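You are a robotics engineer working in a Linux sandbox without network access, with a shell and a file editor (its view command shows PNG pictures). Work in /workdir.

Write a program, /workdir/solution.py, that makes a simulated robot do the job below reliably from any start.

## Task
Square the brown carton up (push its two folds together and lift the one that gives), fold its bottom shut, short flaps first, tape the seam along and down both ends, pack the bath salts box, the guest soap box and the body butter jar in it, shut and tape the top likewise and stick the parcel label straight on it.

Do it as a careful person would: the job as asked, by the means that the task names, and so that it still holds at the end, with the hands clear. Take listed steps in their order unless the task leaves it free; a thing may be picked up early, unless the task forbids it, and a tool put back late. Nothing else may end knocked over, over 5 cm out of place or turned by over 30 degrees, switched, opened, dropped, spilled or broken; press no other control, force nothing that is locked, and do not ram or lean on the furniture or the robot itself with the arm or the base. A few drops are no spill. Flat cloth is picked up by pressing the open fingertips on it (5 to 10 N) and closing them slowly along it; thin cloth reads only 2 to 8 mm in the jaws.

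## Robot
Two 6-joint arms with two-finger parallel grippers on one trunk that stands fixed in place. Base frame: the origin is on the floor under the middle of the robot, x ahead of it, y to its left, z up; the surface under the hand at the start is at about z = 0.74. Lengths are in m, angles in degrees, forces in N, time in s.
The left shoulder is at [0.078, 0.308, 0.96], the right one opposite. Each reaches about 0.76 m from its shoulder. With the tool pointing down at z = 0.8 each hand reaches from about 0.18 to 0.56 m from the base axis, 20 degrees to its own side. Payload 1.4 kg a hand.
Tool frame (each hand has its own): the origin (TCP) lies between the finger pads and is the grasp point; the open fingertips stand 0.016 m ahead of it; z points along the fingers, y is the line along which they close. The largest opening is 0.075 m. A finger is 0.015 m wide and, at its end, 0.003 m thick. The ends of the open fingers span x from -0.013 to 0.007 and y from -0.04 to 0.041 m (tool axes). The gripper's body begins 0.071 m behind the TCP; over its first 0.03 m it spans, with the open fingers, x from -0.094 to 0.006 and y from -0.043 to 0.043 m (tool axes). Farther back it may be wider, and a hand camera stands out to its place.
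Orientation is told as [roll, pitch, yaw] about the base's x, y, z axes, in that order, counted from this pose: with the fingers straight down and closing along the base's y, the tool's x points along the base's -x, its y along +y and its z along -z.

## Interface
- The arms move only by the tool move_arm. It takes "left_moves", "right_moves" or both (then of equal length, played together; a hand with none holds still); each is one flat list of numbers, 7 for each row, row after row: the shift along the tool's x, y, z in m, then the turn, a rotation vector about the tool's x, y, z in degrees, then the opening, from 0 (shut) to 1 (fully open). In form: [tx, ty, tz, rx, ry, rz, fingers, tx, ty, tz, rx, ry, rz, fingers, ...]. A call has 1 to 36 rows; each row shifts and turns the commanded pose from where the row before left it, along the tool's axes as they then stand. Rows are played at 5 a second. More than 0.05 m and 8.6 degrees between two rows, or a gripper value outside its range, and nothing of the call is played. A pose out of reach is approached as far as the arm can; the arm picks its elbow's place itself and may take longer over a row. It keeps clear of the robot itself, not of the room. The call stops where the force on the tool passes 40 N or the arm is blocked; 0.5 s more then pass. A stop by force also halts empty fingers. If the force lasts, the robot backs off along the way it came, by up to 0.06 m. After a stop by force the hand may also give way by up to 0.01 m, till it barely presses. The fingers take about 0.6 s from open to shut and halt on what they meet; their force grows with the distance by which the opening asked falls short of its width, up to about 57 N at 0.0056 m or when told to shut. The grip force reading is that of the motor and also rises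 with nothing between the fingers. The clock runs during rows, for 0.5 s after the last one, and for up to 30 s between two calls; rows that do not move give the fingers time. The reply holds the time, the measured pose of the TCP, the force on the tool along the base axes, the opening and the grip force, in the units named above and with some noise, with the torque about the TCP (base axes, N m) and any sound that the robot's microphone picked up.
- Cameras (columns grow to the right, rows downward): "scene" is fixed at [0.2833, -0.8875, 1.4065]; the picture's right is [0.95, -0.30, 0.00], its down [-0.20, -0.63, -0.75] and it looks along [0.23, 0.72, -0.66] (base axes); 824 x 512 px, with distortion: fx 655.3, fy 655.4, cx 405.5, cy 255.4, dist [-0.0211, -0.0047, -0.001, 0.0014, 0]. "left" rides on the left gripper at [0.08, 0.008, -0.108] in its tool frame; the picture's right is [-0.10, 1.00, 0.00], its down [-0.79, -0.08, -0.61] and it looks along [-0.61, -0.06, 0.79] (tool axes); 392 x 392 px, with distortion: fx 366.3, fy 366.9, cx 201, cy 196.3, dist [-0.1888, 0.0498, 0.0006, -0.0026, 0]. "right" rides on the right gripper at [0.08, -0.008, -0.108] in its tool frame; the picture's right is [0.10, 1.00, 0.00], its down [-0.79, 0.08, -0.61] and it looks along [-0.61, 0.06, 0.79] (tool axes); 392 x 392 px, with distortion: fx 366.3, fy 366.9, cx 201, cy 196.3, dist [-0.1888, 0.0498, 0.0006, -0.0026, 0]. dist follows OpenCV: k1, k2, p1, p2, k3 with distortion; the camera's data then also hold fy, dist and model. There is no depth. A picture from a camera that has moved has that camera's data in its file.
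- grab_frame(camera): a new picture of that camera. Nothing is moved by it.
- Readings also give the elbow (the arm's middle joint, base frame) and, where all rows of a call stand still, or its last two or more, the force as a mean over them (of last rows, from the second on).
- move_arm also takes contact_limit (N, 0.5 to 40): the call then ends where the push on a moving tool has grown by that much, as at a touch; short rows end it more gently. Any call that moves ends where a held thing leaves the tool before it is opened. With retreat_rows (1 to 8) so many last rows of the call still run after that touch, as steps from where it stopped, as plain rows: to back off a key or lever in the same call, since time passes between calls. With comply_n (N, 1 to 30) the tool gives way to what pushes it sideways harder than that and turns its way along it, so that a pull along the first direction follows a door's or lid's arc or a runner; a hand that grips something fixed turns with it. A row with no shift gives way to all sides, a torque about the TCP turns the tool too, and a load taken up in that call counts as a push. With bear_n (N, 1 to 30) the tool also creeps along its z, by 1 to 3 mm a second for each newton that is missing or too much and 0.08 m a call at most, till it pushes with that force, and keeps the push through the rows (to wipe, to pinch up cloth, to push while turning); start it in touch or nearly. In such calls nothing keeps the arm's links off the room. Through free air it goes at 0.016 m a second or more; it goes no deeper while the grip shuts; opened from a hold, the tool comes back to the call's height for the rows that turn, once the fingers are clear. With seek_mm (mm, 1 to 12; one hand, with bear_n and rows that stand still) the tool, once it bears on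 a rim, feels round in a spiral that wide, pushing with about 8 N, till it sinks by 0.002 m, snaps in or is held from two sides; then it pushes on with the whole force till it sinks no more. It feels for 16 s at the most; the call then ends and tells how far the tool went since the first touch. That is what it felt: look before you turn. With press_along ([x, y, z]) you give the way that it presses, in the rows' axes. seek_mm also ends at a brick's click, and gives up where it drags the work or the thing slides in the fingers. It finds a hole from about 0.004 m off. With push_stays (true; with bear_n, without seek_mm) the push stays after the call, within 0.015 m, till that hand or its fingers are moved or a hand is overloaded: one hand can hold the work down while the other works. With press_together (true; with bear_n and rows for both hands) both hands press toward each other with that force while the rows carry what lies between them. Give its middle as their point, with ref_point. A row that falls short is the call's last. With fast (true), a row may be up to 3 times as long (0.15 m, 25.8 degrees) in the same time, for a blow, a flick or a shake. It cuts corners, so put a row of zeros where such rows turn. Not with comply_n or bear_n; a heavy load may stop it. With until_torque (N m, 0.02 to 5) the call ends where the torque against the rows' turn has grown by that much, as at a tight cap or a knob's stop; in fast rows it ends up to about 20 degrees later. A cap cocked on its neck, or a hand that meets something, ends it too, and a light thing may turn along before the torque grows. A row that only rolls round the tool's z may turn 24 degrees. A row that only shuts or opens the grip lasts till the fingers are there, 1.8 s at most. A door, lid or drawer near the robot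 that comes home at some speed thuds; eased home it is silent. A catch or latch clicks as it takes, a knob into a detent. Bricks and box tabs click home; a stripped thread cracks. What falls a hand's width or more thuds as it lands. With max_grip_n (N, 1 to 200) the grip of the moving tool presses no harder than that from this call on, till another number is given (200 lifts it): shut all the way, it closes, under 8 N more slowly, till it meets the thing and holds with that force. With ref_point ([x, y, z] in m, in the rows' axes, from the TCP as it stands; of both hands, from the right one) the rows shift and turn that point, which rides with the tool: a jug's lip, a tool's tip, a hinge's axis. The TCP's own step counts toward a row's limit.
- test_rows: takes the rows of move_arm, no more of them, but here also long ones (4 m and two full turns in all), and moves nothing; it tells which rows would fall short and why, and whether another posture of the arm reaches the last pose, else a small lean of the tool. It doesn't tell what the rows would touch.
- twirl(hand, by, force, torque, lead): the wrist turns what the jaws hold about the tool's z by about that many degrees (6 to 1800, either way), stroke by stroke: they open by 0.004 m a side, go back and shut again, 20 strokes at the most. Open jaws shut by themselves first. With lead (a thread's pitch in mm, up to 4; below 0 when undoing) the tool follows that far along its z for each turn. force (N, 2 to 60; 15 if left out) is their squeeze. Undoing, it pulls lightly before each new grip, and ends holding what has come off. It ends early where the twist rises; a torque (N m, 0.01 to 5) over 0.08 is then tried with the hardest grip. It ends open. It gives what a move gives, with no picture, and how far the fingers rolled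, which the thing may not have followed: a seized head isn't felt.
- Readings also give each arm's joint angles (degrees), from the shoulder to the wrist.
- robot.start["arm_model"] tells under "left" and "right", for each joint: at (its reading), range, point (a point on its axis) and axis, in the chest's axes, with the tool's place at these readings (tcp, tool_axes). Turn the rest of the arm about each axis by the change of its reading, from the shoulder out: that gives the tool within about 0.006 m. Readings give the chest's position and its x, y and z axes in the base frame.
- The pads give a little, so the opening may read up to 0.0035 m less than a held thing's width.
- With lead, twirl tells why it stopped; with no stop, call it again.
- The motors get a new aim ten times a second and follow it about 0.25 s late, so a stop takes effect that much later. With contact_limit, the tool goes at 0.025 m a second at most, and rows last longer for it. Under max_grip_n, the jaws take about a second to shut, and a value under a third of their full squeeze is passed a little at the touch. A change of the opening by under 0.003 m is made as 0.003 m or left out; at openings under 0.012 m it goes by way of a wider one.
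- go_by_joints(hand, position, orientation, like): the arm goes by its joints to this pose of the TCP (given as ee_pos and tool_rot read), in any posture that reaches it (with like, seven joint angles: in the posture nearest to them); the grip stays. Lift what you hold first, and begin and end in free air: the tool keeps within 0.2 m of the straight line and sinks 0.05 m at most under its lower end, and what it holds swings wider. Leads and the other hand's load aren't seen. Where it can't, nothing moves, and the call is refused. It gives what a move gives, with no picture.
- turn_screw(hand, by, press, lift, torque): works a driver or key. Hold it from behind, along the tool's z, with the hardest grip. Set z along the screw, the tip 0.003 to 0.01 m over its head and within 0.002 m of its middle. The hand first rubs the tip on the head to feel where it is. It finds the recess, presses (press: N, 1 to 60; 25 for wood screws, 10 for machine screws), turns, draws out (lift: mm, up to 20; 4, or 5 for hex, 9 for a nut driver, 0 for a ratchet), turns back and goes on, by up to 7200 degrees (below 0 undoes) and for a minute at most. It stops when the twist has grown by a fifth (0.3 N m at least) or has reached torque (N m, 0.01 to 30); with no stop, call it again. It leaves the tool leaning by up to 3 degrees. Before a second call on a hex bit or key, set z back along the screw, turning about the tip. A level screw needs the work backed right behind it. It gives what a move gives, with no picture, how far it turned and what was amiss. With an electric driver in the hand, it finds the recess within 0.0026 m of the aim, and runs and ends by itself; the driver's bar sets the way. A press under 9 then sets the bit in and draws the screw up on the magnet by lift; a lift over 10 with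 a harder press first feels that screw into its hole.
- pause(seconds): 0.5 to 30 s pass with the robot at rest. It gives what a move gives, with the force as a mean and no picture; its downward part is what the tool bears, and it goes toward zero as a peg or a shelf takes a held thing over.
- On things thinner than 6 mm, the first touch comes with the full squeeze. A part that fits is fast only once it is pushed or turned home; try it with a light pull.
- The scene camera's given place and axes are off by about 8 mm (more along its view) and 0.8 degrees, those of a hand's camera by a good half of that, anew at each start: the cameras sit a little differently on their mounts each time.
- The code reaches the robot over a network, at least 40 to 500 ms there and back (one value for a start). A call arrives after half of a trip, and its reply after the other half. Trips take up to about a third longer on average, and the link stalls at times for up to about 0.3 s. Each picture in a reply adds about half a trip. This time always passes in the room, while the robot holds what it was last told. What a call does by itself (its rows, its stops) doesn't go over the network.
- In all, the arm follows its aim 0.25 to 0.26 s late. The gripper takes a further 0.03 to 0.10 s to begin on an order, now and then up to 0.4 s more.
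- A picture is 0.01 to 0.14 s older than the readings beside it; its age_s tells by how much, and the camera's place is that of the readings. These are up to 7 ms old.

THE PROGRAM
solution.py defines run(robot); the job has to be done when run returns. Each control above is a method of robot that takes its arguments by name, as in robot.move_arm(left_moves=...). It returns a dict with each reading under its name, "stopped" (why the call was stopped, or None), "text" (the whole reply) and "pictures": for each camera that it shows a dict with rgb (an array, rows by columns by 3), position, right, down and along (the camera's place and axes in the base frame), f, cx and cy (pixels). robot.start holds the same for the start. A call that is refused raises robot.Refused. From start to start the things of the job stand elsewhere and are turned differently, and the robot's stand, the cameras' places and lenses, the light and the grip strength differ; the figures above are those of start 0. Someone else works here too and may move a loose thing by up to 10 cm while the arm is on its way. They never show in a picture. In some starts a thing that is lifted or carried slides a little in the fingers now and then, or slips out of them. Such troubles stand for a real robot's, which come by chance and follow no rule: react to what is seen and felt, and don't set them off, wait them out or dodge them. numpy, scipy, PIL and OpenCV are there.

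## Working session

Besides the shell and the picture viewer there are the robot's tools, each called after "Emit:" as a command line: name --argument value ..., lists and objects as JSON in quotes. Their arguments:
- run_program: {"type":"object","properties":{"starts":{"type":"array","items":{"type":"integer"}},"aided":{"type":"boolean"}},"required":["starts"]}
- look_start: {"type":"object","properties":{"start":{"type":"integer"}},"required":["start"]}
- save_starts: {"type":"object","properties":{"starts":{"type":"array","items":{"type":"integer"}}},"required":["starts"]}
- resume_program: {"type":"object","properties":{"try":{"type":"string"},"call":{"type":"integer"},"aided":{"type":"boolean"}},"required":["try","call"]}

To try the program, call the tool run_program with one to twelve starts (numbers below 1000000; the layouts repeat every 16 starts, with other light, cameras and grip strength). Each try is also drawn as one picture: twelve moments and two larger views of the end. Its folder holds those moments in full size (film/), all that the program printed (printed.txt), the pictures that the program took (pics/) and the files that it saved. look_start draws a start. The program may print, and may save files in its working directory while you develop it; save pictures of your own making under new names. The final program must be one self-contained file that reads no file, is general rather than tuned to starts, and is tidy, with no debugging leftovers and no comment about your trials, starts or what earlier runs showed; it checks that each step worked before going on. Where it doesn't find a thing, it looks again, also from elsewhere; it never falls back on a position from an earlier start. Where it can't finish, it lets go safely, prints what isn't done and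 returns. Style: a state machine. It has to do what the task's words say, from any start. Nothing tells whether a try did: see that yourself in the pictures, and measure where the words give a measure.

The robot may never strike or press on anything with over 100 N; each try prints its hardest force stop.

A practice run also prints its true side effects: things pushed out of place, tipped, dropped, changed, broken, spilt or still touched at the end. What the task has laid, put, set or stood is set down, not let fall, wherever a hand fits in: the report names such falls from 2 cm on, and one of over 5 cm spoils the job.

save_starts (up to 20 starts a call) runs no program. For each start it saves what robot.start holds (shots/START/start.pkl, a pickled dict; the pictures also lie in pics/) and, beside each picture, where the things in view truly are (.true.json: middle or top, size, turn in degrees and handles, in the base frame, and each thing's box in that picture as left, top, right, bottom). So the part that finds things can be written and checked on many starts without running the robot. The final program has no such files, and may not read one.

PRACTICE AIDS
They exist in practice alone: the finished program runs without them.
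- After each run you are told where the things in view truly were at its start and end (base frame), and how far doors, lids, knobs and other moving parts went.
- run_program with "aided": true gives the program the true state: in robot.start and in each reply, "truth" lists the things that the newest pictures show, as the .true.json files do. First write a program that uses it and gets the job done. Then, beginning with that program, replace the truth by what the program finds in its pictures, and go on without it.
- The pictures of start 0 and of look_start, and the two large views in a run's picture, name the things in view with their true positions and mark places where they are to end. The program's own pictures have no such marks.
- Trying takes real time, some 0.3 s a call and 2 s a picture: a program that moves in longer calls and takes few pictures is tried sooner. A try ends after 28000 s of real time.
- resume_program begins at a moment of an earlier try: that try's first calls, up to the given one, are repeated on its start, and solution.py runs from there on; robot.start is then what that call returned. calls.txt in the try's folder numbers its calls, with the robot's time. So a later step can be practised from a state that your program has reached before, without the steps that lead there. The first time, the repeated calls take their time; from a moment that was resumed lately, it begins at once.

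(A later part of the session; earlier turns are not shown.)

Emit:
run_program --starts '[139,141,91,155,171,173,166,167,170,172]' --aided true

```text
start 139: the program ran to its end; ended at 2532 s after 1316 calls; force stops 1, the hardest at 45 N; side effects: none; picture: runs/135_start139/film.png
truly, at the start (base frame, m): brown carton middle [0.496, -0.181, 0.742], turned -87.0 degrees; bath salts box middle [0.504, 0.071, 0.763], turned -165.0 degrees; brown carton inside top [0.451, -0.183, 0.828], turned -87.0 degrees; guest soap box middle [0.52, 0.173, 0.759], turned -165.0 degrees; body butter jar middle [0.426, 0.149, 0.764], turned -165.0 degrees; parcel label middle [0.678, 0.088, 0.815], turned -78.0 degrees; brown carton left bottom flap middle [0.404, -0.15, 0.749], turned to 0.0 degrees (shut 90.0, open 0.0); brown carton front bottom flap middle [0.402, -0.186, 0.742], turned to 0.0 degrees (shut 90.0, open 0.0); brown carton left wall middle [0.494, -0.146, 0.749], turned to 2.0 degrees (shut 90.0, open 0.0); brown carton back bottom flap middle [0.411, -0.355, 0.752], turned to 0.0 degrees (shut 90.0, open 0.0); brown carton right bottom flap middle [0.417, -0.39, 0.745], turned to -0.0 degrees (shut 90.0, open 0.0); brown carton back wall middle [0.505, -0.35, 0.752], turned to 178.0 degrees (shut 90.0, open 0.0); brown carton left top flap middle [0.583, -0.141, 0.749], turned to 0.0 degrees (shut 90.0, open 0.0); brown carton front top flap middle [0.589, -0.175, 0.742], turned to 0.0 degrees (shut 90.0, open 0.0); brown carton right wall middle [0.507, -0.385, 0.745], turned to 2.0 degrees (shut 90.0, open 0.0); brown carton back top flap middle [0.599, -0.345, 0.752], turned to 0.0 degrees (shut 90.0, open 0.0)
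truly, at the end (base frame, m): brown carton middle [0.568, -0.183, 0.792], turned -85.0 degrees; parcel label middle [0.442, -0.194, 0.846], turned -176.0 degrees; brown carton right top flap middle [0.488, -0.269, 0.839], turned to 89.8 degrees (shut 90.0, open 0.0); brown carton back top flap middle [0.438, -0.194, 0.844], turned to 88.8 degrees (shut 90.0, open 0.0); brown carton right wall middle [0.491, -0.312, 0.792], turned to 89.9 degrees (shut 90.0, open 0.0); brown carton back wall middle [0.394, -0.197, 0.792], turned to 90.1 degrees (shut 90.0, open 0.0); brown carton front top flap middle [0.525, -0.187, 0.843], turned to 90.1 degrees (shut 90.0, open 0.0); brown carton left top flap middle [0.474, -0.112, 0.839], turned to 89.8 degrees (shut 90.0, open 0.0); blue tape gun middle [0.526, -0.596, 0.769], turned -1.0 degrees; brown carton left wall middle [0.471, -0.069, 0.792], turned to 89.9 degrees (shut 90.0, open 0.0); toiletries tray middle [0.494, 0.111, 0.745], turned -164.0 degrees
truly, parts that move: brown carton left bottom flap turns from 90 (shut) to 0 (open) degrees: 0 at the start, 0 to 107.2 on the way, 89.7 at the end; brown carton front bottom flap turns from 90 (shut) to 0 (open) degrees: 0 at the start, -0.6 to 90.3 on the way, 90 at the end; brown carton left wall turns from 90 (shut) to 0 (open) degrees: 2 at the start, 2 to 135 on the way, 89.9 at the end; brown carton back bottom flap turns from 90 (shut) to 0 (open) degrees: 0 at the start, -8.7 to 90.3 on the way, 90 at the end; brown carton right bottom flap turns from 90 (shut) to 0 (open) degrees: -0 at the start, -1.8 to 115.2 on the way, 89.7 at the end; brown carton back wall turns from 90 (shut) to 0 (open) degrees: 178 at the start, 45 to 178 on the way, 90.1 at the end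; brown carton left top flap turns from 90 (shut) to 0 (open) degrees: 0 at the start, -2.9 to 117.4 on the way, 89.8 at the end; brown carton front top flap turns from 90 (shut) to 0 (open) degrees: 0 at the start, -1.4 to 90.3 on the way, 90.1 at the end
tape: stopped in row 4 (right hand): the force on the tool passed its limit at 45 N (the reading
tape: the gun has been moved
pack: the salts is not between the fingers
pack: the soap has been moved
tape: the roller has slipped off the edge

start 141: the program ran to its end; ended at 2012 s after 1122 calls; force stops 0; side effects: none; picture: runs/135_start141/film.png
truly, at the start (base frame, m): brown carton middle [0.538, -0.282, 0.742], turned -82.0 degrees; bath salts box middle [0.559, -0.007, 0.763], turned -87.0 degrees; brown carton inside top [0.494, -0.288, 0.828], turned -82.0 degrees; guest soap box middle [0.462, 0.031, 0.759], turned -87.0 degrees; body butter jar middle [0.466, -0.066, 0.764], turned -87.0 degrees; parcel label middle [0.676, -0.039, 0.815], turned -87.0 degrees; brown carton left bottom flap middle [0.444, -0.259, 0.749], turned to 0.0 degrees (shut 90.0, open 0.0); brown carton front bottom flap middle [0.445, -0.295, 0.742], turned to 0.0 degrees (shut 90.0, open 0.0); brown carton left wall middle [0.533, -0.247, 0.749], turned to 2.0 degrees (shut 90.0, open 0.0); brown carton back bottom flap middle [0.469, -0.463, 0.752], turned to 0.0 degrees (shut 90.0, open 0.0); brown carton right bottom flap middle [0.477, -0.497, 0.745], turned to -0.0 degrees (shut 90.0, open 0.0); brown carton left top flap middle [0.622, -0.234, 0.749], turned to 0.0 degrees (shut 90.0, open 0.0); brown carton back wall middle [0.562, -0.45, 0.752], turned to 178.0 degrees (shut 90.0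, open 0.0); brown carton front top flap middle [0.631, -0.269, 0.742], turned to 0.0 degrees (shut 90.0, open 0.0); brown carton right wall middle [0.567, -0.485, 0.745], turned to 2.0 degrees (shut 90.0, open 0.0); toiletries tray middle [0.509, -0.009, 0.745], turned -87.0 degrees
truly, at the end (base frame, m): brown carton middle [0.566, -0.297, 0.792], turned -90.0 degrees; parcel label middle [0.442, -0.293, 0.845], turned 180.0 degrees; brown carton back top flap middle [0.435, -0.298, 0.843], turned to 90.1 degrees (shut 90.0, open 0.0); brown carton right top flap middle [0.479, -0.376, 0.839], turned to 89.8 degrees (shut 90.0, open 0.0); brown carton back wall middle [0.392, -0.298, 0.792], turned to 90.1 degrees (shut 90.0, open 0.0); brown carton front top flap middle [0.522, -0.297, 0.843], turned to 89.9 degrees (shut 90.0, open 0.0); brown carton right wall middle [0.479, -0.419, 0.792], turned to 89.9 degrees (shut 90.0, open 0.0); brown carton left top flap middle [0.478, -0.219, 0.839], turned to 89.8 degrees (shut 90.0, open 0.0); brown carton left wall middle [0.478, -0.175, 0.792], turned to 89.9 degrees (shut 90.0, open 0.0); blue tape gun middle [0.534, -0.666, 0.769], turned -24.0 degrees
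truly, parts that move: brown carton left bottom flap turns from 90 (shut) to 0 (open) degrees: 0 at the start, 0 to 102.7 on the way, 89.7 at the end; brown carton front bottom flap turns from 90 (shut) to 0 (open) degrees: 0 at the start, -1 to 90.3 on the way, 90 at the end; brown carton left wall turns from 90 (shut) to 0 (open) degrees: 2 at the start, 2 to 135 on the way, 89.9 at the end; brown carton back bottom flap turns from 90 (shut) to 0 (open) degrees: 0 at the start, -4 to 90.3 on the way, 90 at the end; brown carton right bottom flap turns from 90 (shut) to 0 (open) degrees: -0 at the start, -0 to 109 on the way, 89.7 at the end; brown carton left top flap turns from 90 (shut) to 0 (open) degrees: 0 at the start, 0 to 109.5 on the way, 89.8 at the end; brown carton back wall turns from 90 (shut) to 0 (open) degrees: 178 at the start, 45 to 178 on the way, 90.1 at the end; brown carton front top flap turns from 90 (shut) to 0 (open) degrees: 0 at the start, -1.5 to 90.3 on the way, 89.9 at the end

start 91: the program ran to its end; ended at 2220 s after 1097 calls; force stops 0; side effects: none; picture: runs/135_start91/film.png
truly, at the start (base frame, m): brown carton middle [0.496, -0.181, 0.742], turned -87.0 degrees; bath salts box middle [0.504, 0.071, 0.763], turned -165.0 degrees; brown carton inside top [0.451, -0.183, 0.828], turned -87.0 degrees; guest soap box middle [0.52, 0.173, 0.759], turned -165.0 degrees; body butter jar middle [0.426, 0.149, 0.764], turned -165.0 degrees; parcel label middle [0.678, 0.088, 0.815], turned -78.0 degrees; brown carton left bottom flap middle [0.404, -0.15, 0.749], turned to 0.0 degrees (shut 90.0, open 0.0); brown carton front bottom flap middle [0.402, -0.186, 0.742], turned to 0.0 degrees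 (shut 90.0, open 0.0); brown carton back bottom flap middle [0.411, -0.355, 0.752], turned to 0.0 degrees (shut 90.0, open 0.0); brown carton left wall middle [0.494, -0.146, 0.749], turned to 2.0 degrees (shut 90.0, open 0.0); brown carton back wall middle [0.505, -0.35, 0.752], turned to 178.0 degrees (shut 90.0, open 0.0); brown carton left top flap middle [0.583, -0.141, 0.749], turned to 0.0 degrees (shut 90.0, open 0.0); brown carton front top flap middle [0.589, -0.175, 0.742], turned to 0.0 degrees (shut 90.0, open 0.0)
truly, at the end (base frame, m): brown carton middle [0.552, -0.192, 0.792], turned -89.0 degrees; parcel label middle [0.431, -0.194, 0.845], turned -180.0 degrees; brown carton right top flap middle [0.466, -0.272, 0.839], turned to 89.8 degrees (shut 90.0, open 0.0); brown carton right wall middle [0.467, -0.315, 0.792], turned to 89.9 degrees (shut 90.0, open 0.0); brown carton back top flap middle [0.421, -0.194, 0.843], turned to 89.9 degrees (shut 90.0, open 0.0); brown carton back wall middle [0.378, -0.195, 0.792], turned to 90.1 degrees (shut 90.0, open 0.0); brown carton front top flap middle [0.508, -0.193, 0.843], turned to 90.0 degrees (shut 90.0, open 0.0); brown carton left top flap middle [0.463, -0.115, 0.839], turned to 89.8 degrees (shut 90.0, open 0.0); blue tape gun middle [0.511, -0.575, 0.769], turned -3.0 degrees; brown carton left wall middle [0.462, -0.072, 0.792], turned to 89.9 degrees (shut 90.0, open 0.0); toiletries tray middle [0.491, 0.119, 0.745], turned -165.0 degrees
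truly, parts that move: brown carton left bottom flap turns from 90 (shut) to 0 (open) degrees: 0 at the start, 0 to 98.5 on the way, 89.7 at the end; brown carton front bottom flap turns from 90 (shut) to 0 (open) degrees: 0 at the start, -2.4 to 90.3 on the way, 90 at the end; brown carton back bottom flap turns from 90 (shut) to 0 (open) degrees: 0 at the start, -11.7 to 90.3 on the way, 90 at the end; brown carton left wall turns from 90 (shut) to 0 (open) degrees: 2 at the start, 2 to 135 on the way, 89.9 at the end; brown carton back wall turns from 90 (shut) to 0 (open) degrees: 178 at the start, 45 to 178 on the way, 90.1 at the end; brown carton left top flap turns from 90 (shut) to 0 (open) degrees: 0 at the start, 0 to 108.5 on the way, 89.8 at the end; brown carton front top flap turns from 90 (shut) to 0 (open) degrees: 0 at the start, -1.5 to 90.3 on the way, 90 at the end; brown carton back top flap turns from 90 (shut) to 0 (open) degrees: 0 at the start, -2.5 to 89.9 on the way, 89.9 at the end
pack: stopped in row 6 (right hand): the held thing left the tool; the commanded pose is now the
pack: the salts has been moved

start 155: the program ran to its end; ended at 2097 s after 1061 calls; force stops 0; side effects: none; picture: runs/135_start155/film.png
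truly, at the start (base frame, m): brown carton middle [0.496, -0.181, 0.742], turned -87.0 degrees; bath salts box middle [0.504, 0.071, 0.763], turned -165.0 degrees; brown carton inside top [0.451, -0.183, 0.828], turned -87.0 degrees; guest soap box middle [0.52, 0.173, 0.759], turned -165.0 degrees; body butter jar middle [0.426, 0.149, 0.764], turned -165.0 degrees; parcel label middle [0.678, 0.088, 0.815], turned -78.0 degrees; brown carton left bottom flap middle [0.404, -0.15, 0.749], turned to 0.0 degrees (shut 90.0, open 0.0); brown carton front bottom flap middle [0.402, -0.186, 0.742], turned to 0.0 degrees (shut 90.0, open 0.0); brown carton left wall middle [0.494, -0.146, 0.749], turned to 2.0 degrees (shut 90.0, open 0.0); brown carton back bottom flap middle [0.411, -0.355, 0.752], turned to 0.0 degrees (shut 90.0, open 0.0); brown carton back wall middle [0.505, -0.35, 0.752], turned to 178.0 degrees (shut 90.0, open 0.0); brown carton left top flap middle [0.583, -0.141, 0.749], turned to 0.0 degrees (shut 90.0, open 0.0); brown carton front top flap middle [0.589, -0.175, 0.742], turned to 0.0 degrees (shut 90.0, open 0.0); toiletries tray middle [0.491, 0.119, 0.745], turned -165.0 degrees; brown carton back top flap middle [0.599, -0.345, 0.752], turned to 0.0 degrees (shut 90.0, open 0.0)
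truly, at the end (base frame, m): brown carton middle [0.558, -0.189, 0.792], turned -90.0 degrees; parcel label middle [0.438, -0.193, 0.845], turned 180.0 degrees; brown carton right top flap middle [0.471, -0.268, 0.839], turned to 89.8 degrees (shut 90.0, open 0.0); brown carton right wall middle [0.471, -0.311, 0.792], turned to 89.9 degrees (shut 90.0, open 0.0); brown carton back top flap middle [0.427, -0.189, 0.843], turned to 89.9 degrees (shut 90.0, open 0.0); brown carton back wall middle [0.384, -0.19, 0.792], turned to 90.1 degrees (shut 90.0, open 0.0); brown carton front top flap middle [0.515, -0.189, 0.843], turned to 90.1 degrees (shut 90.0, open 0.0); brown carton left top flap middle [0.47, -0.111, 0.839], turned to 89.8 degrees (shut 90.0, open 0.0); blue tape gun middle [0.507, -0.577, 0.769], turned -4.0 degrees; toiletries tray middle [0.491, 0.119, 0.745], turned -165.0 degrees; brown carton left wall middle [0.47, -0.067, 0.792], turned to 89.9 degrees (shut 90.0, open 0.0)
truly, parts that move: brown carton left bottom flap turns from 90 (shut) to 0 (open) degrees: 0 at the start, 0 to 97.2 on the way, 89.7 at the end; brown carton front bottom flap turns from 90 (shut) to 0 (open) degrees: 0 at the start, -2.2 to 90.3 on the way, 90 at the end; brown carton left wall turns from 90 (shut) to 0 (open) degrees: 2 at the start, 2 to 135 on the way, 89.9 at the end; brown carton back bottom flap turns from 90 (shut) to 0 (open) degrees: 0 at the start, -12.1 to 90.3 on the way, 90 at the end; brown carton back wall turns from 90 (shut) to 0 (open) degrees: 178 at the start, 45 to 178 on the way, 90.1 at the end; brown carton left top flap turns from 90 (shut) to 0 (open) degrees: 0 at the start, 0 to 108.7 on the way, 89.8 at the end; brown carton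 front top flap turns from 90 (shut) to 0 (open) degrees: 0 at the start, -0.7 to 90.3 on the way, 90.1 at the end; brown carton back top flap turns from 90 (shut) to 0 (open) degrees: 0 at the start, -1.5 to 90 on the way, 89.9 at the end

start 171: the program ran to its end; ended at 225 s after 138 calls; force stops 0; side effects: none; picture: runs/135_start171/film.png
truly, at the start (base frame, m): brown carton middle [0.496, -0.181, 0.742], turned -87.0 degrees; bath salts box middle [0.504, 0.071, 0.763], turned -165.0 degrees; brown carton inside top [0.451, -0.183, 0.828], turned -87.0 degrees; guest soap box middle [0.52, 0.173, 0.759], turned -165.0 degrees; body butter jar middle [0.426, 0.149, 0.764], turned -165.0 degrees; parcel label middle [0.678, 0.088, 0.815], turned -78.0 degrees; brown carton left bottom flap middle [0.404, -0.15, 0.749], turned to 0.0 degrees (shut 90.0, open 0.0); brown carton front bottom flap middle [0.402, -0.186, 0.742], turned to 0.0 degrees (shut 90.0, open 0.0); brown carton left wall middle [0.494, -0.146, 0.749], turned to 2.0 degrees (shut 90.0, open 0.0); brown carton back bottom flap middle [0.411, -0.355, 0.752], turned to 0.0 degrees (shut 90.0, open 0.0); brown carton back wall middle [0.505, -0.35, 0.752], turned to 178.0 degrees (shut 90.0, open 0.0); brown carton left top flap middle [0.583, -0.141, 0.749], turned to 0.0 degrees (shut 90.0, open 0.0); brown carton front top flap middle [0.589, -0.175, 0.742], turned to 0.0 degrees (shut 90.0, open 0.0); brown carton back top flap middle [0.599, -0.345, 0.752], turned to 0.0 degrees (shut 90.0, open 0.0); toiletries tray middle [0.491, 0.119, 0.745], turned -165.0 degrees
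truly, at the end (base frame, m): brown carton middle [0.496, -0.181, 0.742], turned -87.0 degrees; bath salts box middle [0.504, 0.071, 0.763], turned -165.0 degrees; brown carton inside top [0.451, -0.183, 0.828], turned -87.0 degrees; guest soap box middle [0.52, 0.173, 0.759], turned -165.0 degrees; body butter jar middle [0.426, 0.149, 0.764], turned -165.0 degrees; parcel label middle [0.678, 0.088, 0.815], turned -78.0 degrees; toiletries tray middle [0.491, 0.119, 0.745], turned -165.0 degrees; brown carton left bottom flap middle [0.404, -0.15, 0.749], turned to 0.0 degrees (shut 90.0, open 0.0); brown carton left wall middle [0.494, -0.146, 0.749], turned to 2.0 degrees (shut 90.0, open 0.0); brown carton front bottom flap middle [0.402, -0.186, 0.742], turned to 0.0 degrees (shut 90.0, open 0.0); brown carton left top flap middle [0.583, -0.141, 0.749], turned to 0.0 degrees (shut 90.0, open 0.0); brown carton front top flap middle [0.589, -0.175, 0.742], turned to 0.0 degrees (shut 90.0, open 0.0); label feeder middle [0.703, 0.094, 0.777], turned -78.0 degrees; brown carton back bottom flap middle [0.411, -0.355, 0.752], turned to 0.0 degrees (shut 90.0, open 0.0); brown carton back wall middle [0.505, -0.35, 0.752], turned to 178.0 degrees (shut 90.0, open 0.0)
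truly, parts that move: brown carton left bottom flap turns from 90 (shut) to 0 (open) degrees: 0 at the start, 0 to 0 on the way, 0 at the end; brown carton front bottom flap turns from 90 (shut) to 0 (open) degrees: 0 at the start, 0 to 0 on the way, 0 at the end; brown carton left wall turns from 90 (shut) to 0 (open) degrees: 2 at the start, 2 to 2 on the way, 2 at the end; brown carton back bottom flap turns from 90 (shut) to 0 (open) degrees: 0 at the start, 0 to 0 on the way, 0 at the end; brown carton back wall turns from 90 (shut) to 0 (open) degrees: 178 at the start, 178 to 178 on the way, 178 at the end; brown carton left top flap turns from 90 (shut) to 0 (open) degrees: 0 at the start, 0 to 0 on the way, 0 at the end; brown carton front top flap turns from 90 (shut) to 0 (open) degrees: 0 at the start, 0 to 0 on the way, 0 at the end; brown carton back top flap turns from 90 (shut) to 0 (open) degrees: 0 at the start, 0 to 0 on the way, 0 at the end
survey: the gun was not found
survey: the gun was not found
survey: the gun was not found
survey: the gun was not found
survey: the gun was not found
survey: the gun was not found
survey: the gun was not found
survey: the gun was not found

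start 173: the program ran to its end; ended at 1802 s after 1044 calls; force stops 0; side effects: none; picture: runs/135_start173/film.png
truly, at the start (base frame, m): brown carton middle [0.538, -0.282, 0.742], turned -82.0 degrees; bath salts box middle [0.559, -0.007, 0.763], turned -87.0 degrees; brown carton inside top [0.494, -0.288, 0.828], turned -82.0 degrees; guest soap box middle [0.462, 0.031, 0.759], turned -87.0 degrees; body butter jar middle [0.466, -0.066, 0.764], turned -87.0 degrees; parcel label middle [0.676, -0.039, 0.815], turned -87.0 degrees; brown carton left bottom flap middle [0.444, -0.259, 0.749], turned to 0.0 degrees (shut 90.0, open 0.0); brown carton front bottom flap middle [0.445, -0.295, 0.742], turned to 0.0 degrees (shut 90.0, open 0.0); brown carton left wall middle [0.533, -0.247, 0.749], turned to 2.0 degrees (shut 90.0, open 0.0); brown carton back bottom flap middle [0.469, -0.463, 0.752], turned to 0.0 degrees (shut 90.0, open 0.0); brown carton right bottom flap middle [0.477, -0.497, 0.745], turned to -0.0 degrees (shut 90.0, open 0.0); brown carton back wall middle [0.562, -0.45, 0.752], turned to 178.0 degrees (shut 90.0, open 0.0); brown carton left top flap middle [0.622, -0.234, 0.749], turned to 0.0 degrees (shut 90.0, open 0.0); brown carton front top flap middle [0.631, -0.269, 0.742], turned to 0.0 degrees (shut 90.0, open 0.0); brown carton right wall middle [0.567, -0.485, 0.745], turned to 2.0 degrees (shut 90.0, open 0.0); toiletries tray middle [0.509, -0.009, 0.745], turned -87.0 degrees
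truly, at the end (base frame, m): brown carton middle [0.58, -0.301, 0.792], turned -91.0 degrees; parcel label middle [0.456, -0.301, 0.845], turned 179.0 degrees; brown carton back top flap middle [0.45, -0.296, 0.843], turned to 90.1 degrees (shut 90.0, open 0.0); brown carton right top flap middle [0.492, -0.377, 0.839], turned to 89.8 degrees (shut 90.0, open 0.0); brown carton back wall middle [0.407, -0.295, 0.792], turned to 89.6 degrees (shut 90.0, open 0.0); brown carton right wall middle [0.49, -0.42, 0.792], turned to 90.4 degrees (shut 90.0, open 0.0); brown carton front top flap middle [0.537, -0.3, 0.843], turned to 90.0 degrees (shut 90.0, open 0.0); brown carton left top flap middle [0.495, -0.219, 0.839], turned to 89.8 degrees (shut 90.0, open 0.0); brown carton left wall middle [0.497, -0.176, 0.792], turned to 90.4 degrees (shut 90.0, open 0.0); blue tape gun middle [0.536, -0.664, 0.769], turned -25.0 degrees
truly, parts that move: brown carton left bottom flap turns from 90 (shut) to 0 (open) degrees: 0 at the start, 0 to 99 on the way, 89.7 at the end; brown carton front bottom flap turns from 90 (shut) to 0 (open) degrees: 0 at the start, -1.5 to 90.3 on the way, 90 at the end; brown carton left wall turns from 90 (shut) to 0 (open) degrees: 2 at the start, 2 to 135 on the way, 90.4 at the end; brown carton back bottom flap turns from 90 (shut) to 0 (open) degrees: 0 at the start, -6.7 to 90.3 on the way, 90 at the end; brown carton right bottom flap turns from 90 (shut) to 0 (open) degrees: -0 at the start, -0 to 105.8 on the way, 89.7 at the end; brown carton back wall turns from 90 (shut) to 0 (open) degrees: 178 at the start, 45 to 178 on the way, 89.6 at the end; brown carton left top flap turns from 90 (shut) to 0 (open) degrees: 0 at the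 start, 0 to 109.6 on the way, 89.8 at the end; brown carton front top flap turns from 90 (shut) to 0 (open) degrees: 0 at the start, -3.5 to 90.3 on the way, 90 at the end

start 166: the program ran to its end; ended at 1690 s after 1011 calls; force stops 0; side effects: none; picture: runs/135_start166/film.png
truly, at the start (base frame, m): brown carton middle [0.374, -0.185, 0.742], turned -92.0 degrees; bath salts box middle [0.44, 0.097, 0.763], turned -87.0 degrees; brown carton inside top [0.33, -0.183, 0.828], turned -92.0 degrees; guest soap box middle [0.343, 0.133, 0.759], turned -87.0 degrees; body butter jar middle [0.349, 0.036, 0.764], turned -87.0 degrees; parcel label middle [0.562, 0.106, 0.815], turned -91.0 degrees; brown carton left wall middle [0.375, -0.15, 0.749], turned to 2.0 degrees (shut 90.0, open 0.0); toiletries tray middle [0.39, 0.094, 0.745], turned -87.0 degrees; brown carton front bottom flap middle [0.28, -0.182, 0.742], turned to 0.0 degrees (shut 90.0, open 0.0); brown carton left bottom flap middle [0.285, -0.147, 0.749], turned to 0.0 degrees (shut 90.0, open 0.0); brown carton front top flap middle [0.468, -0.187, 0.742], turned to 0.0 degrees (shut 90.0, open 0.0); brown carton left top flap middle [0.465, -0.152, 0.749], turned to 0.0 degrees (shut 90.0, open 0.0); brown carton back wall middle [0.369, -0.355, 0.752], turned to 178.0 degrees (shut 90.0, open 0.0); brown carton back bottom flap middle [0.276, -0.352, 0.752], turned to 0.0 degrees (shut 90.0, open 0.0); brown carton back top flap middle [0.463, -0.357, 0.752], turned to 0.0 degrees (shut 90.0, open 0.0); brown carton right wall middle [0.369, -0.39, 0.745], turned to 2.0 degrees (shut 90.0, open 0.0)
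truly, at the end (base frame, m): brown carton middle [0.532, -0.19, 0.792], turned -88.0 degrees; parcel label middle [0.404, -0.199, 0.845], turned -178.0 degrees; brown carton right top flap middle [0.448, -0.273, 0.839], turned to 89.8 degrees (shut 90.0, open 0.0); brown carton right wall middle [0.45, -0.316, 0.792], turned to 89.9 degrees (shut 90.0, open 0.0); brown carton back top flap middle [0.401, -0.196, 0.843], turned to 90.1 degrees (shut 90.0, open 0.0); brown carton front top flap middle [0.489, -0.192, 0.843], turned to 90.1 degrees (shut 90.0, open 0.0); brown carton back wall middle [0.358, -0.198, 0.792], turned to 90.1 degrees (shut 90.0, open 0.0); brown carton left top flap middle [0.442, -0.115, 0.839], turned to 89.8 degrees (shut 90.0, open 0.0); blue tape gun middle [0.445, -0.582, 0.769], turned -7.0 degrees; brown carton left wall middle [0.44, -0.072, 0.792], turned to 89.9 degrees (shut 90.0, open 0.0); toiletries tray middle [0.39, 0.094, 0.745], turned -87.0 degrees; teal parts tray middle [0.41, -0.34, 0.604], turned -90.0 degrees; label feeder middle [0.588, 0.105, 0.777], turned -91.0 degrees
truly, parts that move: brown carton left wall turns from 90 (shut) to 0 (open) degrees: 2 at the start, 2 to 135 on the way, 89.9 at the end; brown carton front bottom flap turns from 90 (shut) to 0 (open) degrees: 0 at the start, -3 to 90.3 on the way, 90 at the end; brown carton left bottom flap turns from 90 (shut) to 0 (open) degrees: 0 at the start, -0.3 to 96.6 on the way, 89.7 at the end; brown carton front top flap turns from 90 (shut) to 0 (open) degrees: 0 at the start, -3.2 to 90.3 on the way, 90.1 at the end; brown carton left top flap turns from 90 (shut) to 0 (open) degrees: 0 at the start, 0 to 107.2 on the way, 89.8 at the end;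 brown carton back wall turns from 90 (shut) to 0 (open) degrees: 178 at the start, 45 to 178 on the way, 90.1 at the end; brown carton back bottom flap turns from 90 (shut) to 0 (open) degrees: 0 at the start, -9.4 to 90.3 on the way, 90 at the end; brown carton back top flap turns from 90 (shut) to 0 (open) degrees: 0 at the start, -2.3 to 90.3 on the way, 90.1 at the end
label: the label has been moved

start 167: the program ran to its end; ended at 1764 s after 1056 calls; force stops 0; side effects: none; picture: runs/135_start167/film.png
truly, at the start (base frame, m): brown carton middle [0.41, -0.155, 0.742], turned -90.0 degrees; bath salts box middle [0.416, 0.141, 0.763], turned -5.0 degrees; brown carton inside top [0.365, -0.155, 0.828], turned -90.0 degrees; guest soap box middle [0.366, 0.05, 0.759], turned -5.0 degrees; body butter jar middle [0.463, 0.042, 0.764], turned -5.0 degrees; parcel label middle [0.584, 0.07, 0.815], turned -90.0 degrees; toiletries tray middle [0.412, 0.091, 0.745], turned -5.0 degrees; brown carton back bottom flap middle [0.316, -0.325, 0.752], turned to 0.0 degrees (shut 90.0, open 0.0); brown carton back wall middle [0.41, -0.325, 0.752], turned to 178.0 degrees (shut 90.0, open 0.0); brown carton front bottom flap middle [0.316, -0.155, 0.742], turned to 0.0 degrees (shut 90.0, open 0.0); brown carton left bottom flap middle [0.32, -0.12, 0.749], turned to 0.0 degrees (shut 90.0, open 0.0); brown carton left wall middle [0.41, -0.12, 0.749], turned to 2.0 degrees (shut 90.0, open 0.0); brown carton right bottom flap middle [0.32, -0.36, 0.745], turned to -0.0 degrees (shut 90.0, open 0.0); brown carton right wall middle [0.41, -0.36, 0.745], turned to 2.0 degrees (shut 90.0, open 0.0); brown carton back top flap middle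 [0.504, -0.325, 0.752], turned to 0.0 degrees (shut 90.0, open 0.0); brown carton front top flap middle [0.504, -0.155, 0.742], turned to 0.0 degrees (shut 90.0, open 0.0)
truly, at the end (base frame, m): brown carton middle [0.528, -0.207, 0.792], turned -89.0 degrees; parcel label middle [0.404, -0.211, 0.845], turned -180.0 degrees; brown carton right top flap middle [0.442, -0.286, 0.839], turned to 89.9 degrees (shut 90.0, open 0.0); brown carton right wall middle [0.442, -0.33, 0.792], turned to 89.9 degrees (shut 90.0, open 0.0); brown carton back top flap middle [0.397, -0.208, 0.843], turned to 90.1 degrees (shut 90.0, open 0.0); brown carton front top flap middle [0.484, -0.207, 0.843], turned to 90.1 degrees (shut 90.0, open 0.0); brown carton back wall middle [0.354, -0.209, 0.792], turned to 90.1 degrees (shut 90.0, open 0.0); brown carton left top flap middle [0.44, -0.129, 0.839], turned to 89.9 degrees (shut 90.0, open 0.0); blue tape gun middle [0.44, -0.571, 0.769], turned 1.0 degrees; brown carton left wall middle [0.439, -0.086, 0.792], turned to 89.9 degrees (shut 90.0, open 0.0); toiletries tray middle [0.412, 0.094, 0.745], turned -5.0 degrees; carton leaflet middle [0.72, -0.24, 0.873], turned -90.0 degrees
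truly, parts that move: brown carton back bottom flap turns from 90 (shut) to 0 (open) degrees: 0 at the start, -13.3 to 90.3 on the way, 90 at the end; brown carton back wall turns from 90 (shut) to 0 (open) degrees: 178 at the start, 45 to 178 on the way, 90.1 at the end; brown carton front bottom flap turns from 90 (shut) to 0 (open) degrees: 0 at the start, -4.7 to 90.3 on the way, 90 at the end; brown carton left bottom flap turns from 90 (shut) to 0 (open) degrees: 0 at the start, -1.4 to 100.4 on the way, 89.7 at the end; brown carton left wall turns from 90 (shut) to 0 (open) degrees: 2 at the start, 2 to 135 on the way, 89.9 at the end; brown carton right bottom flap turns from 90 (shut) to 0 (open) degrees: -0 at the start, -0 to 108.2 on the way, 89.7 at the end; brown carton right wall turns from 90 (shut) to 0 (open) degrees: 2 at the start, 2 to 135 on the way, 89.9 at the end; brown carton back top flap turns from 90 (shut) to 0 (open) degrees: 0 at the start, -4 to 90.2 on the way, 90.1 at the end
tape: stopped in row 6 (right hand): the held thing left the tool; the commanded pose is now the

start 170: the program ran to its end; ended at 1798 s after 1003 calls; force stops 0; side effects: none; picture: runs/135_start170/film.png
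truly, at the start (base frame, m): brown carton middle [0.408, -0.124, 0.742], turned -81.0 degrees; bath salts box middle [0.49, 0.15, 0.763], turned -90.0 degrees; brown carton inside top [0.364, -0.131, 0.829], turned -81.0 degrees; guest soap box middle [0.395, 0.192, 0.759], turned -90.0 degrees; body butter jar middle [0.395, 0.095, 0.764], turned -90.0 degrees; parcel label middle [0.63, 0.138, 0.815], turned -90.0 degrees; brown carton left bottom flap middle [0.314, -0.104, 0.749], turned to 0.1 degrees (shut 90.0, open 0.0); brown carton front bottom flap middle [0.316, -0.139, 0.742], turned to -0.0 degrees (shut 90.0, open 0.0); brown carton left wall middle [0.403, -0.089, 0.749], turned to 2.0 degrees (shut 90.0, open 0.0); toiletries tray middle [0.44, 0.15, 0.745], turned -90.0 degrees; brown carton left top flap middle [0.491, -0.075, 0.749], turned to 0.1 degrees (shut 90.0, open 0.0); brown carton back bottom flap middle [0.344, -0.307, 0.752], turned to 0.1 degrees (shut 90.0, open 0.0); brown carton front top flap middle [0.501, -0.109, 0.742], turned to -0.0 degrees (shut 90.0, open 0.0); brown carton back wall middle [0.436, -0.292, 0.752], turned to 178.0 degrees (shut 90.0, open 0.0); brown carton right bottom flap middle [0.353, -0.341, 0.745], turned to -0.1 degrees (shut 90.0, open 0.0); brown carton right wall middle [0.442, -0.326, 0.745], turned to 2.0 degrees (shut 90.0, open 0.0)
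truly, at the end (base frame, m): brown carton middle [0.53, -0.131, 0.792], turned -89.0 degrees; parcel label middle [0.404, -0.135, 0.845], turned 178.0 degrees; brown carton right top flap middle [0.444, -0.21, 0.839], turned to 89.9 degrees (shut 90.0, open 0.0); brown carton right wall middle [0.444, -0.254, 0.792], turned to 89.9 degrees (shut 90.0, open 0.0); brown carton back top flap middle [0.399, -0.132, 0.843], turned to 90.2 degrees (shut 90.0, open 0.0); brown carton front top flap middle [0.487, -0.131, 0.843], turned to 90.1 degrees (shut 90.0, open 0.0); brown carton back wall middle [0.356, -0.133, 0.792], turned to 90.1 degrees (shut 90.0, open 0.0); blue tape gun middle [0.493, -0.559, 0.769], turned 26.0 degrees; toiletries tray middle [0.441, 0.15, 0.745], turned -90.0 degrees; brown carton left top flap middle [0.442, -0.053, 0.839], turned to 89.9 degrees (shut 90.0, open 0.0); brown carton left wall middle [0.442, -0.01, 0.792], turned to 89.9 degrees (shut 90.0, open 0.0)
truly, parts that move: brown carton left bottom flap turns from 90 (shut) to 0 (open) degrees: 0.1 at the start, 0.1 to 102.8 on the way, 89.7 at the end; brown carton front bottom flap turns from 90 (shut) to 0 (open) degrees: -0 at the start, -3.5 to 90.3 on the way, 90 at the end; brown carton left wall turns from 90 (shut) to 0 (open) degrees: 2 at the start, 2 to 135 on the way, 89.9 at the end; brown carton left top flap turns from 90 (shut) to 0 (open) degrees: 0.1 at the start, 0.1 to 107.7 on the way, 89.9 at the end; brown carton back bottom flap turns from 90 (shut) to 0 (open) degrees: 0.1 at the start, -6.6 to 90.3 on the way, 90 at the end; brown carton front top flap turns from 90 (shut) to 0 (open) degrees: -0 at the start, -2.3 to 90.3 on the way, 90.1 at the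 end; brown carton back wall turns from 90 (shut) to 0 (open) degrees: 178 at the start, 45 to 178 on the way, 90.1 at the end; brown carton right bottom flap turns from 90 (shut) to 0 (open) degrees: -0.1 at the start, -0.1 to 105.5 on the way, 89.7 at the end

start 172: the program ran to its end; ended at 1879 s after 1013 calls; force stops 0; side effects: none; picture: runs/135_start172/film.png
truly, at the start (base frame, m): brown carton middle [0.433, -0.267, 0.742], turned -82.0 degrees; bath salts box middle [0.49, 0.0, 0.763], turned -90.0 degrees; brown carton inside top [0.389, -0.274, 0.828], turned -82.0 degrees; guest soap box middle [0.395, 0.042, 0.759], turned -90.0 degrees; body butter jar middle [0.395, -0.055, 0.764], turned -90.0 degrees; parcel label middle [0.601, -0.024, 0.815], turned -92.0 degrees; brown carton left bottom flap middle [0.339, -0.246, 0.749], turned to 0.0 degrees (shut 90.0, open 0.0); brown carton front bottom flap middle [0.34, -0.281, 0.742], turned to 0.0 degrees (shut 90.0, open 0.0); brown carton left wall middle [0.428, -0.233, 0.749], turned to 2.0 degrees (shut 90.0, open 0.0); brown carton back bottom flap middle [0.365, -0.449, 0.752], turned to 0.0 degrees (shut 90.0, open 0.0); brown carton left top flap middle [0.517, -0.22, 0.749], turned to 0.0 degrees (shut 90.0, open 0.0); brown carton front top flap middle [0.526, -0.254, 0.742], turned to 0.0 degrees (shut 90.0, open 0.0); brown carton back wall middle [0.458, -0.436, 0.752], turned to 178.0 degrees (shut 90.0, open 0.0); brown carton right bottom flap middle [0.374, -0.483, 0.745], turned to -0.0 degrees (shut 90.0, open 0.0); brown carton right wall middle [0.463, -0.471, 0.745], turned to 2.0 degrees (shut 90.0, open 0.0); toiletries tray middle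 [0.44, 0.0, 0.745], turned -90.0 degrees
truly, at the end (base frame, m): brown carton middle [0.546, -0.283, 0.792], turned -86.0 degrees; parcel label middle [0.42, -0.294, 0.845], turned -176.0 degrees; brown carton back top flap middle [0.415, -0.292, 0.843], turned to 90.1 degrees (shut 90.0, open 0.0); brown carton right top flap middle [0.465, -0.368, 0.839], turned to 89.8 degrees (shut 90.0, open 0.0); brown carton back wall middle [0.372, -0.295, 0.792], turned to 89.7 degrees (shut 90.0, open 0.0); brown carton front top flap middle [0.503, -0.287, 0.843], turned to 90.1 degrees (shut 90.0, open 0.0); brown carton right wall middle [0.468, -0.411, 0.792], turned to 90.3 degrees (shut 90.0, open 0.0); brown carton left top flap middle [0.453, -0.211, 0.839], turned to 89.8 degrees (shut 90.0, open 0.0); brown carton left wall middle [0.45, -0.168, 0.792], turned to 90.3 degrees (shut 90.0, open 0.0); blue tape gun middle [0.481, -0.706, 0.769], turned 25.0 degrees; carton leaflet middle [0.775, -0.345, 0.873], turned -88.0 degrees
truly, parts that move: brown carton left bottom flap turns from 90 (shut) to 0 (open) degrees: 0 at the start, 0 to 98.7 on the way, 89.7 at the end; brown carton front bottom flap turns from 90 (shut) to 0 (open) degrees: 0 at the start, -2.8 to 90.3 on the way, 90 at the end; brown carton left wall turns from 90 (shut) to 0 (open) degrees: 2 at the start, 2 to 135 on the way, 90.3 at the end; brown carton back bottom flap turns from 90 (shut) to 0 (open) degrees: 0 at the start, -4.3 to 90.3 on the way, 90 at the end; brown carton left top flap turns from 90 (shut) to 0 (open) degrees: 0 at the start, 0 to 110.2 on the way, 89.8 at the end; brown carton front top flap turns from 90 (shut) to 0 (open) degrees: 0 at the start, -2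 to 90.3 on the way, 90.1 at the end; brown carton back wall turns from 90 (shut) to 0 (open) degrees: 178 at the start, 45 to 178 on the way, 89.7 at the end; brown carton right bottom flap turns from 90 (shut) to 0 (open) degrees: -0 at the start, -0 to 110 on the way, 89.7 at the end
```

```bash
cd /workdir; python3 -W ignore near.py "135*" | cut -c1-520; cat runs/135_start171/log.txt | cut -c1-160 | head -50; ls runs/135_start171 runs/135_start171/pics | head -60
```

```text
135_start91 {} {'tape': (27, 'l', 953)} ['pack: stopped in row 6 (right hand): the held thing left the too', 'pack: the salts has been moved'] ['pinch 0 0.0002', 'END label(0,-34,2) yaw-1.0 tilt0(2,3)'] ['IN salts(-46,44,26)t0 soap(-60,-35,22)t0 jar(62,-33,27)t0']
135_start139 {'toiletries tray': (np.float64(0.011), 680, 'pack')} {'tape': (27, 'l', 1178)} ['tape: stopped in row 4 (right hand): the force on the tool passe', 'tape: the gun has been moved', 'pack: the salts is not between the fingers', 'pack: the soap has been moved', 'tape: the roller has slipped off the edge'] ['pinch 0 0.0003', 'END label(1,-39,3) yaw-1.0 tilt1(2,4)'] ['IN salts(-24,46,33)t90 soap(-46,-36,22)t0 jar(80,-38,27)t0']
135_start141 {} {} [] ['pinch 0 0.0002', 'END label(-5,-37,2) yaw0.0 tilt0(2,2)'] ['IN salts(45,38,26)t0 soap(-59,-35,22)t0 jar(64,-36,27)t0']
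135_start155 {} {} [] ['pinch 0 0.0002', 'END label(3,-33,2) yaw0.0 tilt0(2,3)'] ['IN salts(-35,41,26)t3 soap(-61,-37,22)t0 jar(61,-33,27)t0']
135_start166 {} {'tape': (27, 'l', 850)} ['label: the label has been moved'] ['pinch 0 0.0002', 'END label(4,-41,2) yaw0.0 tilt0(2,2)'] ['IN salts(-9,44,26)t0 soap(-67,-37,22)t0 jar(65,-35,27)t0']
135_start167 {} {'tape': (27, 'l', 918)} ['tape: stopped in row 6 (right hand): the held thing left the too'] ['pinch 0 0.0003', 'END label(2,-37,2) yaw-1.0 tilt0(2,2)'] ['IN salts(-14,39,26)t0 soap(-63,-37,22)t0 jar(62,-37,27)t0']
135_start170 {} {'tape': (28, 'l', 848)} [] ['pinch 0 0.0004', 'END label(2,-39,2) yaw-3.0 tilt0(2,3)'] ['IN salts(-13,38,26)t0 soap(-65,-36,22)t0 jar(66,-36,27)t0']
135_start171 {} {} ['survey: the gun was not found', 'survey: the gun was not found', 'survey: the gun was not found', 'survey: the gun was not found', 'survey: the gun was not found', 'survey: the gun was not found', 'survey: the gun was not found', 'survey: the gun was not found'] [] []
135_start172 {} {'tape': (27, 'l', 860)} [] ['pinch 0 0.0003', 'END label(2,-39,2) yaw0.0 tilt0(2,2)'] ['IN salts(33,37,26)t3 soap(-62,-36,22)t0 jar(66,-39,27)t0']
135_start173 {} {} [] ['pinch 0 0.0001', 'END label(4,-37,2) yaw0.0 tilt0(2,2)'] ['IN salts(-43,41,26)t0 soap(-65,-36,22)t0 jar(64,-34,27)t0']
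== survey 0 t=0
#1 L(360,382,1009)e(-4,1,1)f(-5,-1,-3)w75  
#2 R(365,-382,1007)e(1,0,-2)f(3,-1,-1)w75  
#5 R(364,-12,1021)e(-2,-4,-3)f(1,0,3)w75  
#8 R(450,71,966)e(1,3,4)f(-10,-5,-3)w75  
#11 R(422,87,983)e(-1,0,-2)f(-3,-5,-2)w75  
#12 R(387,142,1047)e(0,0,-5)f(0,5,2)w75  
#15 R(365,-20,1005)e(1,-2,-3)f(2,5,-1)w75  
PRINT survey: the gun was not found
== recover 18 t=26
== survey 18 t=26
#19 R(365,-384,1008)e(1,-2,0)f(-5,2,-3)w75  
#22 R(415,-71,1023)e(-2,-1,-2)f(0,1,2)w75  
#25 R(374,163,993)e(0,1,3)f(-7,-8,-4)w75  
#28 R(405,90,961)e(0,1,-1)f(1,2,1)w75  
#31 R(367,-4,967)e(-1,-5,-4)f(2,4,-1)w75  
PRINT survey: the gun was not found
== recover 34 t=52
== survey 34 t=52
#35 R(366,-384,1006)e(2,-3,-2)f(1,1,-3)w75  
#38 R(412,-97,1013)e(-3,-2,-3)f(-7,1,0)w75  
#41 R(360,152,984)e(-6,-1,2)f(-6,-6,-3)w75  
#44 R(419,106,927)e(-2,-1,-4)f(2,5,0)w75  
#45 R(415,146,946)e(-1,-1,-1)f(0,0,2)w75  
#48 R(467,-48,1030)e(0,-5,-1)f(4,4,1)w75  
PRINT survey: the gun was not found
== recover 51 t=81
== survey 51 t=81
#52 R(365,-383,1008)e(0,-1,-1)f(-5,2,-3)w75  
#55 R(413,-30,995)e(-2,-3,-3)f(-8,-1,-2)w75  
#58 R(371,28,973)e(-7,-1,-6)f(6,1,-1)w75  
#61 R(380,-44,948)e(-3,0,-5)f(4,5,0)w75  
#62 R(374,-45,1004)e(-1,2,-4)f(1,3,2)w75  
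#65 R(448,143,934)e(0,5,0)f(-2,-7,0)w75  
PRINT survey: the gun was not found
== recover 68 t=109
== survey 68 t=109
#69 R(365,-385,1008)e(1,-3,-1)f(6,-2,2)w75  
#72 R(384,-19,1033)e(-3,-3,-3)f(-6,-2,-2)w75  
#75 R(531,15,985)e(0,2,2)f(0,0,1)w75  
#78 R(394,119,942)e(-1,0,-9)f(1,8,-3)w75  
#81 R(391,-46,1016)e(0,-2,-2)f(2,4,1)w75  
PRINT survey: the gun was not found
== recover 84 t=136
== survey 84 t=136
#85 R(366,-385,1008)e(2,-3,0)f(0,1,0)w75  
#88 L(409,129,1071)e(1,3,-4)f(-6,-1,-2)w75  
#91 R(420,-61,1042)e(-2,-2,-4)f(-5,0,-1)w75  
#94 R(443,81,938)e(0,3,4)f(-5,-4,-1)w75  
#97 R(559,-97,1035)e(-2,-2,-4)f(8,5,4)w75  
runs/135_start171:
calls.txt
film
film.png
log.txt
obs.pkl
pics
printed.txt
solution.py

runs/135_start171/pics:
000_left.json
000_left.png
000_right.json
000_right.png
000_scene.json
000_scene.png
004_scene.json
004_scene.png
008_right.json
008_right.png
011_right.json
011_right.png
016_right.json
016_right.png
020_right.json
020_right.png
021_scene.json
021_scene.png
025_scene.json
025_scene.png
029_right.json
029_right.png
032_right.json
032_right.png
036_right.json
036_right.png
039_right.json
039_right.png
040_scene.json
040_scene.png
044_scene.json
044_scene.png
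048_right.json
048_right.png
051_right.json
051_right.png
056_right.json
056_right.png
060_right.json
060_right.png
061_scene.json
061_scene.png
065_scene.json
065_scene.png
069_right.json
069_right.png
072_right.json
072_right.png
077_right.json
```

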